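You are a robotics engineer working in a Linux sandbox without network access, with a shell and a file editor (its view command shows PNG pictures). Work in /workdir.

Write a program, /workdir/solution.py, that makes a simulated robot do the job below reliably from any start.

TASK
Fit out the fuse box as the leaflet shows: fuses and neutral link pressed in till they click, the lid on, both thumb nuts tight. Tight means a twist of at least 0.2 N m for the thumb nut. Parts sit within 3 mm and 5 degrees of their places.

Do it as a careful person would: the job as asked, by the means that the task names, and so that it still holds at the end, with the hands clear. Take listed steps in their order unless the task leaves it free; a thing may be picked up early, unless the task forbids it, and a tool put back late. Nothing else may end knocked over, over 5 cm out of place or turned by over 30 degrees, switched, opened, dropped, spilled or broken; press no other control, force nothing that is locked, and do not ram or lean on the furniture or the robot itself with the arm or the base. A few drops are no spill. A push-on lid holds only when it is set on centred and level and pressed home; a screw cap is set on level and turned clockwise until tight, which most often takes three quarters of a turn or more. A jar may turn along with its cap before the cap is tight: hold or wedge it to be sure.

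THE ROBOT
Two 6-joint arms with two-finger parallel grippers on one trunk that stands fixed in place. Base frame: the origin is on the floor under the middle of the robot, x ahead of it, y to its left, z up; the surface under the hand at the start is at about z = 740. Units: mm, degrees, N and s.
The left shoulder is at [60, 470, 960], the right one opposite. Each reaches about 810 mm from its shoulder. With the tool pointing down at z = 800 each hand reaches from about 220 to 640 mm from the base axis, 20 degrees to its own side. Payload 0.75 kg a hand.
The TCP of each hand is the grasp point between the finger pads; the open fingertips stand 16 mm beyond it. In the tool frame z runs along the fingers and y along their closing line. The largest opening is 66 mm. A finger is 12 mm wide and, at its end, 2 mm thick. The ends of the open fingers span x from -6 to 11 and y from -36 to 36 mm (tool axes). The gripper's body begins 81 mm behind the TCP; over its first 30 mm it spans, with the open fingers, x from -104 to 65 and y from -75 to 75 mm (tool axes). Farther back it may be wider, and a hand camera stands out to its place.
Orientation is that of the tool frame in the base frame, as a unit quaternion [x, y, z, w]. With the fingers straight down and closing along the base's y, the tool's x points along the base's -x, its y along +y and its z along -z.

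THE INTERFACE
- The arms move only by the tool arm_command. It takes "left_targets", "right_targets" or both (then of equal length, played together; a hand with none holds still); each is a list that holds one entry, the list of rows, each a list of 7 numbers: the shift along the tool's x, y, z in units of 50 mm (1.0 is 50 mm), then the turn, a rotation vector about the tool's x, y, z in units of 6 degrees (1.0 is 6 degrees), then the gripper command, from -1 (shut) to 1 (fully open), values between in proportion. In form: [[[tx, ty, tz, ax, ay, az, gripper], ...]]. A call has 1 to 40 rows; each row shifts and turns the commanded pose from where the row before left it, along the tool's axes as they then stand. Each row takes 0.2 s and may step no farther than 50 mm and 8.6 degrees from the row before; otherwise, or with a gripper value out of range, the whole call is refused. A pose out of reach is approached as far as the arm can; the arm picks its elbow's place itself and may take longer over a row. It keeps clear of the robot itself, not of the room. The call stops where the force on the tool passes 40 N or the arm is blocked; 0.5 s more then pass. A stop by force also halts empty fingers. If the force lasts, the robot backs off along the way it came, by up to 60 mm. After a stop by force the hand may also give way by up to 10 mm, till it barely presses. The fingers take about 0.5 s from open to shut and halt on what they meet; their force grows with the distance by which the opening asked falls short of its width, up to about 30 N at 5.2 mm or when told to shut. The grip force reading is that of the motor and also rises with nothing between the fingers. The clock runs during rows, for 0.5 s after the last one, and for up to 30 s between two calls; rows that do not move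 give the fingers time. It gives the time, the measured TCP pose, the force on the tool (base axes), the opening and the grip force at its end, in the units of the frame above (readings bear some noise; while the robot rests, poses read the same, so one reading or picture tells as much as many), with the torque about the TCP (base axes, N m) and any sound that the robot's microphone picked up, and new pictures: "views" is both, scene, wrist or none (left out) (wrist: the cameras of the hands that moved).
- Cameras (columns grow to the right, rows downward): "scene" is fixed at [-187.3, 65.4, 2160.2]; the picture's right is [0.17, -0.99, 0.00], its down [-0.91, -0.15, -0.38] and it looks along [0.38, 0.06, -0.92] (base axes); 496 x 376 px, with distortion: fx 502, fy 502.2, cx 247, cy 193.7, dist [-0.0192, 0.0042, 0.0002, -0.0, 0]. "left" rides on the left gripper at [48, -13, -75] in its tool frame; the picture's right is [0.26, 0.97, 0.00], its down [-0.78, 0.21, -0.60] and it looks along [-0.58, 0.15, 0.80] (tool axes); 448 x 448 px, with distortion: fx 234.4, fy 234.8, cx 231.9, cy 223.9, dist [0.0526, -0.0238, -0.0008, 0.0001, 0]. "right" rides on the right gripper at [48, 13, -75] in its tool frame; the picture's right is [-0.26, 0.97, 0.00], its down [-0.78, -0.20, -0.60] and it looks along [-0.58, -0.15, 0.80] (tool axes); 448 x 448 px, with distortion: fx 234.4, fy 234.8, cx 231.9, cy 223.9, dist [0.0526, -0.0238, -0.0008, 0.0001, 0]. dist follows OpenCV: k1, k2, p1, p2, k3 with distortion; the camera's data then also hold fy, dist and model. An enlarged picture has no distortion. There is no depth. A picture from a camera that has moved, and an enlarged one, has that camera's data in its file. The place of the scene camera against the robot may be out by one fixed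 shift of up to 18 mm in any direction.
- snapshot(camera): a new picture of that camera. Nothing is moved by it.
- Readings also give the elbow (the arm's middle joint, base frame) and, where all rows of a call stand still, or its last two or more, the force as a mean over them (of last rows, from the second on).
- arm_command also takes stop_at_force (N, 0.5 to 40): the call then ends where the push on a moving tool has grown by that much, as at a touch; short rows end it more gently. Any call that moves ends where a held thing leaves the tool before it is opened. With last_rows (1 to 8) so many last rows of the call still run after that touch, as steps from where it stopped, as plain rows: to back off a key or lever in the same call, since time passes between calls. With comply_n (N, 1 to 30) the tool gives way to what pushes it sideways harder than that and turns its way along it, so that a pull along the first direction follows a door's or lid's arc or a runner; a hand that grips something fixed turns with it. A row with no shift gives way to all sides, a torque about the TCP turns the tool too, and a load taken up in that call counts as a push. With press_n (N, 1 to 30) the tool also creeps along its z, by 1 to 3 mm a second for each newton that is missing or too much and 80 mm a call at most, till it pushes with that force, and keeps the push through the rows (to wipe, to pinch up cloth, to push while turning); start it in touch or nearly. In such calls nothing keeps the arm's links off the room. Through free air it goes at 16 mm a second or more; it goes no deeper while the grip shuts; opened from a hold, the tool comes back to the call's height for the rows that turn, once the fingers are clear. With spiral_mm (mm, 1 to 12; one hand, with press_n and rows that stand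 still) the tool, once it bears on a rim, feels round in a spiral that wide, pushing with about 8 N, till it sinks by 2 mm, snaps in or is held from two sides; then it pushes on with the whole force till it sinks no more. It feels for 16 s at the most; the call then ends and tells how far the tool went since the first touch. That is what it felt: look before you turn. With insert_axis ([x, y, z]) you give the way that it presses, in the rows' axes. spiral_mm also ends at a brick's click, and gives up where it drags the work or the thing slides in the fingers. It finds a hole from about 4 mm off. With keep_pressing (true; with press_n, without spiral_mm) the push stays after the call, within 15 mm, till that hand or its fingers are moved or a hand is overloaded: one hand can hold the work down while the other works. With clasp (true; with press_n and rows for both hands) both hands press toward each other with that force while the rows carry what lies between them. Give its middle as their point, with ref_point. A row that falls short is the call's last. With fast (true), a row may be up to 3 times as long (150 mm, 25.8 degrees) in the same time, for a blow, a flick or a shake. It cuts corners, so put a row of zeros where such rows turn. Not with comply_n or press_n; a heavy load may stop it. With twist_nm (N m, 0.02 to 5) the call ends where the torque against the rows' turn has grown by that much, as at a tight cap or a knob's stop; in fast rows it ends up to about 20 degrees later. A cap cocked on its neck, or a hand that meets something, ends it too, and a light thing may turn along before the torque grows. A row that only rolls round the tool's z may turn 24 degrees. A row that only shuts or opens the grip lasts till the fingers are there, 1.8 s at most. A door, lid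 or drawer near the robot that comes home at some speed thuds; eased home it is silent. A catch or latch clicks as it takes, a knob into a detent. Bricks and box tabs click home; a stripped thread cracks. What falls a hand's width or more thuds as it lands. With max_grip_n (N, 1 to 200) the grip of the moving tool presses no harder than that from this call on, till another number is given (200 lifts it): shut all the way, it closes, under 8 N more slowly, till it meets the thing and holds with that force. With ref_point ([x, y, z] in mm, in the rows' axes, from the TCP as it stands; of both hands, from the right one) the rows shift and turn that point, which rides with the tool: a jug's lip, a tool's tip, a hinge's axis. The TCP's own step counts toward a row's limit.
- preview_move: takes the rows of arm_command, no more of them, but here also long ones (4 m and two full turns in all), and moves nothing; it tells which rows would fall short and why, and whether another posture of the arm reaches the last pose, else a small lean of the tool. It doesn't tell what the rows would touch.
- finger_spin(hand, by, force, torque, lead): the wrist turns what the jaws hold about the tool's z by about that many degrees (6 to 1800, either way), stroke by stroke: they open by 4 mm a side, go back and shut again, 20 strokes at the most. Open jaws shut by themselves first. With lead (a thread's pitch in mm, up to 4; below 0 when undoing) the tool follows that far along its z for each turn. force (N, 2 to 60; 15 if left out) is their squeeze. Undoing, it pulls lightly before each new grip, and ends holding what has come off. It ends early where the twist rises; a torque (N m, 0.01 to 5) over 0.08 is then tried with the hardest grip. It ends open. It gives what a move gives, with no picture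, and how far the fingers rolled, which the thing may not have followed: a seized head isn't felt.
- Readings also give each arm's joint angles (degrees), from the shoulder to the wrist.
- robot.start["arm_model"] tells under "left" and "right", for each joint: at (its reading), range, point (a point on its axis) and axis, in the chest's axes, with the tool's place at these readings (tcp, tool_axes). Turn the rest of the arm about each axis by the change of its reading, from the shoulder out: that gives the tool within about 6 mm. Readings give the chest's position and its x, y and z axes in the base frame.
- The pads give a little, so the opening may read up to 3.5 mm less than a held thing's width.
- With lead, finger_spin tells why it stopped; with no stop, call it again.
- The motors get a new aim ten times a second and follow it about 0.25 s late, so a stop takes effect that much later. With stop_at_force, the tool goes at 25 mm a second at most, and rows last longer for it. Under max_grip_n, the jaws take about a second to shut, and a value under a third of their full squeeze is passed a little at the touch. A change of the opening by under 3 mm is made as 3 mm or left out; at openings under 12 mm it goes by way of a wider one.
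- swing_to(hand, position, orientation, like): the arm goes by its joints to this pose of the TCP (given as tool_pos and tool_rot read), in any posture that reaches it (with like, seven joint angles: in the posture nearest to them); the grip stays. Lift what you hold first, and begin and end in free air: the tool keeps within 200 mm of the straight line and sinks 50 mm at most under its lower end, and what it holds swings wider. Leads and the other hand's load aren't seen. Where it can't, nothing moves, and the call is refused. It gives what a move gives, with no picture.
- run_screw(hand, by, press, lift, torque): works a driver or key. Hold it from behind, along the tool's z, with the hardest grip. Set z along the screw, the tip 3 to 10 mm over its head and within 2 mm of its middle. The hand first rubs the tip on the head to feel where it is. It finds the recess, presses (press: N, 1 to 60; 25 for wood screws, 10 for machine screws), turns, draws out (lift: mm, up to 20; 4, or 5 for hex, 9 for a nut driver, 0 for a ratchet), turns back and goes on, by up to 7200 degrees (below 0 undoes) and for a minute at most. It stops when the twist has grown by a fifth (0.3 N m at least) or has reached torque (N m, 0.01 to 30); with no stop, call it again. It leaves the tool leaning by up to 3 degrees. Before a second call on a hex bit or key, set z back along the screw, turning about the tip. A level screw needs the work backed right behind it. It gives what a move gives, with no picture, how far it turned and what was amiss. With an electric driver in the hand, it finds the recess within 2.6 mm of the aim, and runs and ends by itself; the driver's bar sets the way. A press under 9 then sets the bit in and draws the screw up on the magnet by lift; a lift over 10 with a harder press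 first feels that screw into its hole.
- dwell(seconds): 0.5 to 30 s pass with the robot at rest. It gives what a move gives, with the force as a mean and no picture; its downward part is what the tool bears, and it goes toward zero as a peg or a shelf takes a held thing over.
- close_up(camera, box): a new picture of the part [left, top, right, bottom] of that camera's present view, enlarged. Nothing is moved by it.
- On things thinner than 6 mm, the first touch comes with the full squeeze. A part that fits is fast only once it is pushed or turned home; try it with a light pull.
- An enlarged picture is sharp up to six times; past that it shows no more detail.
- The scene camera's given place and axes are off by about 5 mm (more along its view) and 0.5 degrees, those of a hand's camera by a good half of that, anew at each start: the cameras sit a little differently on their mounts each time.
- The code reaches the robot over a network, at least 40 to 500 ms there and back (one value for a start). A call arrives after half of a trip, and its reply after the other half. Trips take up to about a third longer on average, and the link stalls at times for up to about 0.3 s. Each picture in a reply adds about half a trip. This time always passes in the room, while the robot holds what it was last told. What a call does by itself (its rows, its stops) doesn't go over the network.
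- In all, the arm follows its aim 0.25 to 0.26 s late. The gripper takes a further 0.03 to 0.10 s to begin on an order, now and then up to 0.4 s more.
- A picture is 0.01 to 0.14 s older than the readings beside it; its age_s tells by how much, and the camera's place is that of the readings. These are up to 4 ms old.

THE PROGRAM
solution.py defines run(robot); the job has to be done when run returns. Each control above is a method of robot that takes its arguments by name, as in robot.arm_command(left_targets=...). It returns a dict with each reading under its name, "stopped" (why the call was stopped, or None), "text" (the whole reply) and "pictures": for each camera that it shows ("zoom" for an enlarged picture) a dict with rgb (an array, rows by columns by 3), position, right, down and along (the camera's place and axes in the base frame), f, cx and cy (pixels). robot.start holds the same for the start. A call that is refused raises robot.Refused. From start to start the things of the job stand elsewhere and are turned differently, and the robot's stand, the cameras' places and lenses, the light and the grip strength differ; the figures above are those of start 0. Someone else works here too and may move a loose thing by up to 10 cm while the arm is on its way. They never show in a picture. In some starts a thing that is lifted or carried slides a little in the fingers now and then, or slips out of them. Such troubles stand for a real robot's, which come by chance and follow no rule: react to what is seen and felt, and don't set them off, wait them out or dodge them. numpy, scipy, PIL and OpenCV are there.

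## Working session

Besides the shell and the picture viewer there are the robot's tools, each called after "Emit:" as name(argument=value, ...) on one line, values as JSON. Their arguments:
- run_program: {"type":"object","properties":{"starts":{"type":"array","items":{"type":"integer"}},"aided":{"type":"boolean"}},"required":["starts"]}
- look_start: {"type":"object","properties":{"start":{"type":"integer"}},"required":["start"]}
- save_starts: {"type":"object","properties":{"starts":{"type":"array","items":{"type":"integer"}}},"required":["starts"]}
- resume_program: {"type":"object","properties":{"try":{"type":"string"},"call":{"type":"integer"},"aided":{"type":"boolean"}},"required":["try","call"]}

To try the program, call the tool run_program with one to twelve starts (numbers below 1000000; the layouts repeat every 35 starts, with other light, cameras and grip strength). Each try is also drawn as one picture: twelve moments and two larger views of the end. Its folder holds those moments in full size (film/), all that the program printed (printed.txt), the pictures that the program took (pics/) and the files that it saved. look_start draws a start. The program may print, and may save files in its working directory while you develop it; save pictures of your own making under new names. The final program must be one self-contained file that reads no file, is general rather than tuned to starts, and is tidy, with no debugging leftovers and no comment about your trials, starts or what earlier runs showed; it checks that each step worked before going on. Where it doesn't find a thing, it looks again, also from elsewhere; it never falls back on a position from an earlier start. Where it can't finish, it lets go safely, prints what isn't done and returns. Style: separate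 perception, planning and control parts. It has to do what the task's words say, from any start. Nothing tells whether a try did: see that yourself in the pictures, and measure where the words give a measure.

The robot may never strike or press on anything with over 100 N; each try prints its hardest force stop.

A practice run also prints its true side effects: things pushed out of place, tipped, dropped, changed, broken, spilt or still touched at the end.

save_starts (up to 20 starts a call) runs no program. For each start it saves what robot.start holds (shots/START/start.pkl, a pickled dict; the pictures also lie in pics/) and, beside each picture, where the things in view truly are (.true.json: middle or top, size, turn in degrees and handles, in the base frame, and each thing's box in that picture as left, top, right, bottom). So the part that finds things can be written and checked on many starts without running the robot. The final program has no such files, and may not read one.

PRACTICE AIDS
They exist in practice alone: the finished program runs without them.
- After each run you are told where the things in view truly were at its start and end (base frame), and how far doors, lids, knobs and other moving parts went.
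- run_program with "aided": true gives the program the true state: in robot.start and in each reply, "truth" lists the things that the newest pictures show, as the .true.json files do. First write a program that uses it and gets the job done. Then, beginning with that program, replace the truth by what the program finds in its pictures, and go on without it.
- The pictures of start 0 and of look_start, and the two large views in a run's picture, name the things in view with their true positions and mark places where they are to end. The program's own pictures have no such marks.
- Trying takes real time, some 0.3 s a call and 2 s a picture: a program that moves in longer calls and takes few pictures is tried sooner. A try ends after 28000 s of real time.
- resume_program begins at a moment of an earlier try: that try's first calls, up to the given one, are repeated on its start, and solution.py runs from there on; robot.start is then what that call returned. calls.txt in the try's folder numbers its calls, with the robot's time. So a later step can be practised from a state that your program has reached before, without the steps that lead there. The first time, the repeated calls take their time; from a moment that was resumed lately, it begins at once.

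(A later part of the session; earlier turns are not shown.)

Emit:
run_program(starts=[0,1,18,10], aided=true)

```text
start 0: the program ran to its end; ended at 429 s after 177 calls; force stops 0; side effects: none; picture: runs/023_start0/film.png
truly, at the start (base frame, mm): wide grommet middle [249.0, 221.0, 753.0], turned 95.0 degrees; narrow grommet middle [536.0, 386.0, 753.0], turned -31.0 degrees; narrow grommet middle [240.0, 114.0, 753.0], turned -75.0 degrees; partition middle [513.0, 58.0, 779.0], turned -90.0 degrees; partition middle [513.0, 13.0, 779.0], turned -90.0 degrees; partition middle [513.0, -29.0, 779.0], turned -90.0 degrees; terminal cover middle [346.0, -277.0, 752.0], turned -4.0 degrees; terminal cover middle [243.0, 390.0, 752.0], turned 118.0 degrees; box lid middle [548.0, 611.0, 778.0], turned -94.0 degrees; blade fuse middle [419.0, -23.0, 754.0], turned -17.0 degrees; blade fuse middle [343.0, 57.0, 754.0], turned -168.0 degrees; blade fuse middle [315.0, -29.0, 754.0], turned 89.0 degrees; neutral link middle [291.0, -120.0, 751.0], turned 144.0 degrees; thumb nut middle [492.0, -103.0, 750.0], turned 29.0 degrees; thumb nut middle [504.0, -196.0, 750.0], turned -104.0 degrees; leaflet middle [714.0, 134.0, 873.0], turned -91.0 degrees
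truly, at the end (base frame, mm): wide grommet middle [249.0, 221.0, 753.0], turned 95.0 degrees; narrow grommet middle [516.0, 279.0, 763.0], turned -90.0 degrees; narrow grommet middle [199.0, 41.0, 749.0], turned -37.0 degrees; partition middle [513.0, 58.0, 779.0], turned -90.0 degrees; partition middle [513.0, 13.0, 779.0], turned -90.0 degrees; partition middle [513.0, -29.0, 779.0], turned -90.0 degrees; terminal cover middle [346.0, -277.0, 752.0], turned -4.0 degrees; terminal cover middle [243.0, 390.0, 752.0], turned 118.0 degrees; box lid middle [548.0, 611.0, 778.0], turned -94.0 degrees; blade fuse middle [419.0, -23.0, 754.0], turned -17.0 degrees; blade fuse middle [343.0, 57.0, 754.0], turned -168.0 degrees; blade fuse middle [315.0, -29.0, 754.0], turned 89.0 degrees; neutral link middle [291.0, -120.0, 751.0], turned 144.0 degrees; thumb nut middle [492.0, -103.0, 750.0], turned 29.0 degrees; thumb nut middle [504.0, -196.0, 750.0], turned -104.0 degrees
far left grommet: test drop
far left grommet: test drop
far left grommet held 26 [ 0.1 -0.1 -0.5  0.1 -0.4 -0.1] 0
far left grommet True [ 0.2  0.1 -0.5  0.3 -0.2 -0.3]
far right grommet: no way to bring a narrow grommet to its seat
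far right grommet: no way to bring a narrow grommet to its seat
far right grommet: no way to bring a narrow grommet to its seat
far right grommet: no way to bring a narrow grommet to its seat
far right grommet: no way to bring a narrow grommet to its seat
far right grommet: no way to bring a narrow grommet to its seat
Not done: far right grommet, near grommet
calls 177 real 603 s cpu 101 s

start 1: the program ran to its end; ended at 466 s after 201 calls; force stops 0; side effects: none; picture: runs/023_start1/film.png
truly, at the start (base frame, mm): wide grommet middle [263.0, 129.0, 753.0], turned 47.0 degrees; narrow grommet middle [276.0, 58.0, 753.0], turned -115.0 degrees; narrow grommet middle [539.0, 79.0, 753.0], turned 137.0 degrees; partition middle [513.0, -91.0, 779.0], turned -90.0 degrees; partition middle [513.0, -136.0, 779.0], turned -90.0 degrees; partition middle [513.0, -179.0, 779.0], turned -90.0 degrees; terminal cover middle [357.0, -250.0, 752.0], turned 74.0 degrees; terminal cover middle [245.0, 411.0, 752.0], turned 66.0 degrees; box lid middle [459.0, 393.0, 778.0], turned -63.0 degrees; blade fuse middle [278.0, 221.0, 754.0], turned -11.0 degrees; blade fuse middle [380.0, -66.0, 754.0], turned -79.0 degrees; blade fuse middle [348.0, -428.0, 754.0], turned 36.0 degrees; neutral link middle [256.0, -300.0, 751.0], turned -110.0 degrees; thumb nut middle [445.0, -223.0, 750.0], turned -9.0 degrees; thumb nut middle [499.0, -258.0, 750.0], turned -149.0 degrees
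truly, at the end (base frame, mm): wide grommet middle [263.0, 129.0, 753.0], turned 47.0 degrees; narrow grommet middle [276.0, 58.0, 753.0], turned -115.0 degrees; narrow grommet middle [539.0, 79.0, 753.0], turned 137.0 degrees; partition middle [513.0, -91.0, 779.0], turned -90.0 degrees; partition middle [513.0, -136.0, 779.0], turned -90.0 degrees; partition middle [513.0, -179.0, 779.0], turned -90.0 degrees; terminal cover middle [357.0, -250.0, 752.0], turned 74.0 degrees; terminal cover middle [245.0, 411.0, 752.0], turned 66.0 degrees; box lid middle [459.0, 393.0, 778.0], turned -63.0 degrees; blade fuse middle [278.0, 221.0, 754.0], turned -11.0 degrees; blade fuse middle [423.0, 172.0, 780.0], turned -90.0 degrees; blade fuse middle [348.0, -428.0, 754.0], turned 36.0 degrees; neutral link middle [423.0, 28.0, 780.0], turned -90.0 degrees; thumb nut middle [445.0, -223.0, 750.0], turned -9.0 degrees; thumb nut middle [499.0, -258.0, 750.0], turned -149.0 degrees
fuse L1: test drop
fuse L1 held 26 [-0.   0.1  0.4  0.  -0.4  0. ] 1
neutral link: test drop
neutral link: test drop
neutral link held 26 [ 0.6 -4.5  0.5 -2.5 -0.5  0. ] 1
The fuse box is fitted out.
calls 201 real 642 s cpu 104 s

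start 18: the program ran to its end; ended at 122 s after 81 calls; force stops 0; side effects: none; picture: runs/023_start18/film.png
truly, at the start (base frame, mm): wide grommet middle [229.0, 389.0, 753.0], turned 72.0 degrees; narrow grommet middle [343.0, 427.0, 753.0], turned 158.0 degrees; narrow grommet middle [250.0, 137.0, 753.0], turned 109.0 degrees; partition middle [463.0, 108.0, 779.0], turned -90.0 degrees; partition middle [463.0, 63.0, 779.0], turned -90.0 degrees; partition middle [463.0, 21.0, 779.0], turned -90.0 degrees; terminal cover middle [415.0, -51.0, 752.0], turned 6.0 degrees; terminal cover middle [216.0, 588.0, 752.0], turned -64.0 degrees; box lid middle [392.0, 581.0, 778.0], turned -92.0 degrees; blade fuse middle [229.0, 246.0, 754.0], turned 129.0 degrees; blade fuse middle [374.0, -131.0, 754.0], turned 45.0 degrees; blade fuse middle [352.0, 78.0, 754.0], turned 18.0 degrees; neutral link middle [283.0, -123.0, 751.0], turned -173.0 degrees; thumb nut middle [372.0, 155.0, 750.0], turned -102.0 degrees; thumb nut middle [492.0, 243.0, 750.0], turned 32.0 degrees; leaflet middle [652.0, 424.0, 873.0], turned -84.0 degrees
truly, at the end (base frame, mm): wide grommet middle [229.0, 389.0, 753.0], turned 72.0 degrees; narrow grommet middle [343.0, 427.0, 753.0], turned 158.0 degrees; narrow grommet middle [250.0, 137.0, 753.0], turned 109.0 degrees; partition middle [463.0, 108.0, 779.0], turned -90.0 degrees; partition middle [463.0, 63.0, 779.0], turned -90.0 degrees; partition middle [463.0, 21.0, 779.0], turned -90.0 degrees; terminal cover middle [415.0, -51.0, 752.0], turned 6.0 degrees; terminal cover middle [216.0, 588.0, 752.0], turned -64.0 degrees; box lid middle [392.0, 581.0, 778.0], turned -92.0 degrees; blade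 fuse middle [229.0, 246.0, 754.0], turned 129.0 degrees; blade fuse middle [374.0, -131.0, 754.0], turned 45.0 degrees; blade fuse middle [352.0, 78.0, 754.0], turned 18.0 degrees; neutral link middle [283.0, -123.0, 751.0], turned -173.0 degrees; thumb nut middle [372.0, 155.0, 750.0], turned -102.0 degrees; thumb nut middle [492.0, 243.0, 750.0], turned 32.0 degrees
green cover: no way to bring a green cover to its seat
green cover: no way to bring a green cover to its seat
green cover: no way to bring a green cover to its seat
green cover: no way to bring a green cover to its seat
green cover: no way to bring a green cover to its seat
green cover: no way to bring a green cover to its seat
Not done: green cover, yellow cover
calls 81 real 191 s cpu 41 s

start 10: the program ran to its end; ended at 314 s after 212 calls; force stops 0; side effects: none; picture: runs/023_start10/film.png
truly, at the start (base frame, mm): wide grommet middle [276.0, 244.0, 753.0], turned 63.0 degrees; narrow grommet middle [252.0, 333.0, 753.0], turned 177.0 degrees; narrow grommet middle [261.0, 183.0, 753.0], turned 166.0 degrees; partition middle [513.0, 8.0, 779.0], turned -90.0 degrees; partition middle [513.0, -37.0, 779.0], turned -90.0 degrees; partition middle [513.0, -79.0, 779.0], turned -90.0 degrees; terminal cover middle [430.0, -122.0, 752.0], turned -96.0 degrees; terminal cover middle [267.0, 515.0, 752.0], turned -135.0 degrees; box lid middle [484.0, 511.0, 778.0], turned -169.0 degrees; blade fuse middle [300.0, -268.0, 754.0], turned 131.0 degrees; blade fuse middle [290.0, -15.0, 764.0], turned -119.0 degrees; blade fuse middle [280.0, -128.0, 754.0], turned 90.0 degrees; neutral link middle [465.0, -296.0, 751.0], turned -61.0 degrees; thumb nut middle [581.0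, 139.0, 750.0], turned 67.0 degrees; thumb nut middle [372.0, 25.0, 750.0], turned -36.0 degrees; leaflet middle [738.0, 200.0, 873.0], turned -95.0 degrees
truly, at the end (base frame, mm): wide grommet middle [276.0, 244.0, 753.0], turned 63.0 degrees; narrow grommet middle [252.0, 333.0, 753.0], turned 177.0 degrees; narrow grommet middle [261.0, 183.0, 753.0], turned 166.0 degrees; partition middle [513.0, 8.0, 779.0], turned -90.0 degrees; partition middle [513.0, -37.0, 779.0], turned -90.0 degrees; partition middle [513.0, -79.0, 779.0], turned -90.0 degrees; terminal cover middle [433.0, -124.0, 752.0], turned -99.0 degrees; terminal cover middle [267.0, 515.0, 752.0], turned -135.0 degrees; box lid middle [425.0, 201.0, 814.0], turned -90.0 degrees; blade fuse middle [300.0, -268.0, 754.0], turned 131.0 degrees; blade fuse middle [290.0, -15.0, 764.0], turned -119.0 degrees; blade fuse middle [280.0, -128.0, 754.0], turned 90.0 degrees; neutral link middle [465.0, -296.0, 751.0], turned -61.0 degrees; thumb nut middle [666.0, -52.0, 752.0], turned 17.0 degrees; thumb nut middle [426.0, 20.0, 752.0], turned -117.0 degrees
thumb nuts: test drop
lid held 12 [ 1.1  1.4 -0.5  0.   0.1  0.2] 0
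lid True [ 1.2  1.4 -0.3 -0.1  0.3  0.1]
far thumb nut: test drop
far thumb nut: test drop
far thumb nut: no way to bring a thumb nut to its seat
far thumb nut: no way to bring a thumb nut to its seat
far thumb nut: no way to bring a thumb nut to its seat
far thumb nut: no way to bring a thumb nut to its seat
Not done: far thumb nut, near thumb nut
calls 212 real 464 s cpu 91 s
```

```bash
cd /workdir; for s in 0 18 10 1; do echo == $s; grep -E "TEST|SPOT|TAKE|TROUBLE|sweep|peer" runs/023_start$s/dev.txt | cut -c1-150 | head -24; done
```

```text
== 0
  27   139s   sweep
  28   144s TAKE left narrow grommet#13 [529.9 386.2 752.7] width 17.9 lean -10 q [  9.7  36.3  96.2   3.5  36.6 -25.8]
  36   166s TEST DROP narrow grommet x -70 80
  39   179s TROUBLE test drop
  49   199s   SPOT narrow grommet#13 [535.5 391.3 748.8] up [-0.  1.  0.] yaw 13
  49   199s   sweep
  50   208s TAKE left narrow grommet#14 [232.9 114.9 752.7] width 38 lean -20 q [  55.4   33.5  104.6   21.4   50.1 -126.6]
  59   234s TEST DROP narrow grommet y 75 80
  63   260s TROUBLE test drop
  73   284s   SPOT narrow grommet#14 [190.9  40.7 748.8] up [0. 1. 0.] yaw 144
  73   284s   sweep
  74   293s TAKE left narrow grommet#13 [534.  390.6 748.8] width 25.5 lean 0 q [10.2 42.2 84.8 -2.5 51.4 23.4]
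  89   348s TAKE left narrow grommet#13 [271.7 139.7 748.8] width 38 lean -45 q [ 67.1  56.4  69.5 -19.3  94.7 161.5]
 105   410s TAKE left narrow grommet#13 [410.8  59.5 752.8] width 17.9 lean 0 q [ 50.5  52.3  63.4  -2.6  62.8 -40.2]
 128   502s TROUBLE no way to bring a narrow grommet to its seat
 137   520s   sweep
 138   525s TROUBLE no way to bring a narrow grommet to its seat
 145   536s   sweep
 146   541s TROUBLE no way to bring a narrow grommet to its seat
 153   552s   sweep
 154   557s TROUBLE no way to bring a narrow grommet to its seat
 161   568s   sweep
 162   574s TROUBLE no way to bring a narrow grommet to its seat
 169   585s   sweep
== 18
  28   126s   sweep
  28   126s   peer left
  31   137s   SPOT green cover#3 [203.5 620.1 751.9] up [-0.  0.  1.] yaw 116
  32   140s TROUBLE no way to bring a green cover to its seat
  41   150s   sweep
  42   153s TROUBLE no way to bring a green cover to its seat
  49   158s   sweep
  50   160s TROUBLE no way to bring a green cover to its seat
  57   165s   sweep
  58   168s TROUBLE no way to bring a green cover to its seat
  65   173s   sweep
  66   176s TROUBLE no way to bring a green cover to its seat
  73   182s   sweep
  74   186s TROUBLE no way to bring a green cover to its seat
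  81   191s   sweep
== 10
  17    28s   SPOT leaflet#0 [719.2 205.6 872.5] up [-0.  0.  1.] yaw -4
  17    29s   SPOT rack#1 [521.9 -31.9 750.9] up [0. 0. 1.] yaw 0
  17    33s   SPOT fuse box#2 [430.5 201.3 788.7] up [-0. -0.  1.] yaw 0
  17    34s   SPOT green cover#3 [273.7 513.2 751.9] up [-0. -0.  1.] yaw 46
  17    36s   SPOT yellow cover#4 [ 440.6 -118.5  751.9] up [-0.  0.  1.] yaw 85
  17    38s   SPOT lid#5 [488.4 510.1 778. ] up [-0.  0.  1.] yaw -79
  17    40s   SPOT neutral link#6 [ 476.2 -292.   750.8] up [-0.  1.  0.] yaw 29
  17    40s   SPOT thumb nut#7 [587.8 141.6 750.1] up [-0. -0.  1.] yaw 0
  17    40s   SPOT thumb nut#8 [381.1  26.7 750.1] up [0. 0. 1.] yaw 0
  17    46s   SPOT fuse#9 [ 311.5 -264.9  754.5] up [-0.  1.  0.] yaw 41
  17    46s   SPOT fuse#10 [ 290.8 -125.9  754.5] up [ 0.  1. -0.] yaw 0
  17    46s   SPOT fuse#11 [299.7 -12.4 763.9] up [0. 0. 1.] yaw 152
  17    52s   SPOT wide grommet#12 [284.4 243.5 752.8] up [ 0. -0.  1.] yaw 63
  17    52s   SPOT narrow grommet#13 [259.2 331.4 752.8] up [ 0. -0.  1.] yaw -1
  17    52s   SPOT narrow grommet#14 [269.  183.  752.8] up [ 0. -0.  1.] yaw 166
  35   136s   sweep
  35   138s TAKE left thumb nut#7 [587.6 140.8 750. ] width 27.0 lean -15 q [32.7 59.1 51.6 -1.2 55.8  1.1]
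  44   158s TEST DROP thumb nut x -60 50
  47   165s TROUBLE test drop
  63   183s   SPOT thumb nut#7 [675.  -49.1 753.5] up [-0.  1.  0.] yaw 18
  63   183s   sweep
  64   194s TAKE left lid#5 [487.4 511.8 778. ] width 15 lean 0 q [-5.3 28.1 99.2 -0.4 54.2  3.8]
  89   262s TAKE left thumb nut#8 [379.8  25.7 750. ] width 27.0 lean 0 q [ 54.7  53.8  62.   -0.4  65.7 113. ]
  97   279s TEST DROP thumb nut y -40.0 50
== 1
  29   132s   sweep
  30   136s TAKE left fuse#10 [285.  216.5 763.9] width 28.2 lean 0 q [ 48.1  21.1 122.4  -0.5  38.1 -51.8]
  33   144s   SPOT fuse#10 [280.9 219.  754.5] up [ 0.  1. -0.] yaw -101
  34   150s TAKE right fuse#9 [379.3 -69.9 754.5] width 39.6 lean 10 q [49.1 51.1 65.7  6.9 68.4 36.4]
  44   177s TEST DROP fuse x -60 50
  47   186s TROUBLE test drop
  57   205s   SPOT fuse#9 [399.9 -67.6 754.5] up [ 0.  1. -0.] yaw 149
  57   205s   sweep
  58   210s TAKE right fuse#9 [399.9 -67.6 754.5] width 39.6 lean 0 q [ 51.   47.5  72.5   0.4  57.1 -98. ]
  75   259s TAKE right fuse#9 [ 280.5 -119.   754.5] width 55.8 lean -45 q [  38.5   43.    95.5   44.6   66.3 -137.7]
  90   306s TAKE left fuse#9 [270.8 -49.4 763.9] width 28.2 lean 0 q [ 66.8  54.6  56.7  -0.3  70.4 128. ]
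 116   384s TAKE right neutral link#6 [ 250.3 -304.3  750.8] width 47.4 lean 10 q [ 34.1  16.4 137.4  15.3  30.   42.5]
 125   407s TEST DROP neutral link x -70 50
 128   417s TROUBLE test drop
 138   432s   SPOT neutral link#6 [ 240.8 -347.8  750.8] up [-0.  1.  0.] yaw -39
 138   432s   sweep
 139   437s TAKE right neutral link#6 [ 240.8 -347.8  750.8] width 47.4 lean 20 q [ 17.3  16.5 141.9  28.4  33.6  31.7]
 148   462s TEST DROP neutral link y -60 50
 151   469s TROUBLE test drop
 161   484s   SPOT neutral link#6 [ 253.2 -334.9  750.8] up [0. 1. 0.] yaw -99
 161   484s   sweep
 162   488s TAKE right neutral link#6 [ 253.2 -334.9  750.8] width 43.6 lean 0 q [  38.5   10.3  147.9    0.4   18.8 -132.7]
 178   549s TAKE right neutral link#6 [300.4 -88.8 750.8] width 43.6 lean -45 q [  39.2   49.2   84.2   43.8   69.8 -133.9]
```

```bash
cd /workdir && wc -l src/*.py && cat dev/cfg.json && ls runs | tail -30
```

```text
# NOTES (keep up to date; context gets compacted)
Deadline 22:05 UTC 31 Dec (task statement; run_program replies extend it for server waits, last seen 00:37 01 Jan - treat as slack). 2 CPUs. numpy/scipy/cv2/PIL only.
   169 src/10_geometry.py
   131 src/20_shapes.py
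   177 src/25_kinds.py
   259 src/30_vision.py
   142 src/35_plan_view.py
    79 src/40_kinematics.py
   256 src/50_world.py
   316 src/55_planner.py
   125 src/60_drive.py
   122 src/65_hand.py
   540 src/70_job.py
  2316 total
{"only":{"0":["grommet"],"1":["link","L1"],"18":["cover"],"10":["lid","nut"]},
 "drop":{"0":[["narrow","x",70],["narrow","y",75],["wide","x",60]],"1":[["fuse","x",60],["link","x",70],["link","y",60]],"18":[["green","x",70],["yellow","y",30]],"10":[["nut","x",60],["nut","y",80],["nut","y",30]]}}
016_start8
017_start0
017_start1
017_start2
017_start8
018_start0
018_start1
018_start2
018_start8
019_start3
019_start4
019_start5
019_start6
020_start3
020_start4
020_start5
020_start6
021_start0
022_start11
022_start13
022_start18
022_start3
022_start5
022_start7
022_start8
022_start9
023_start0
023_start1
023_start10
023_start18
```

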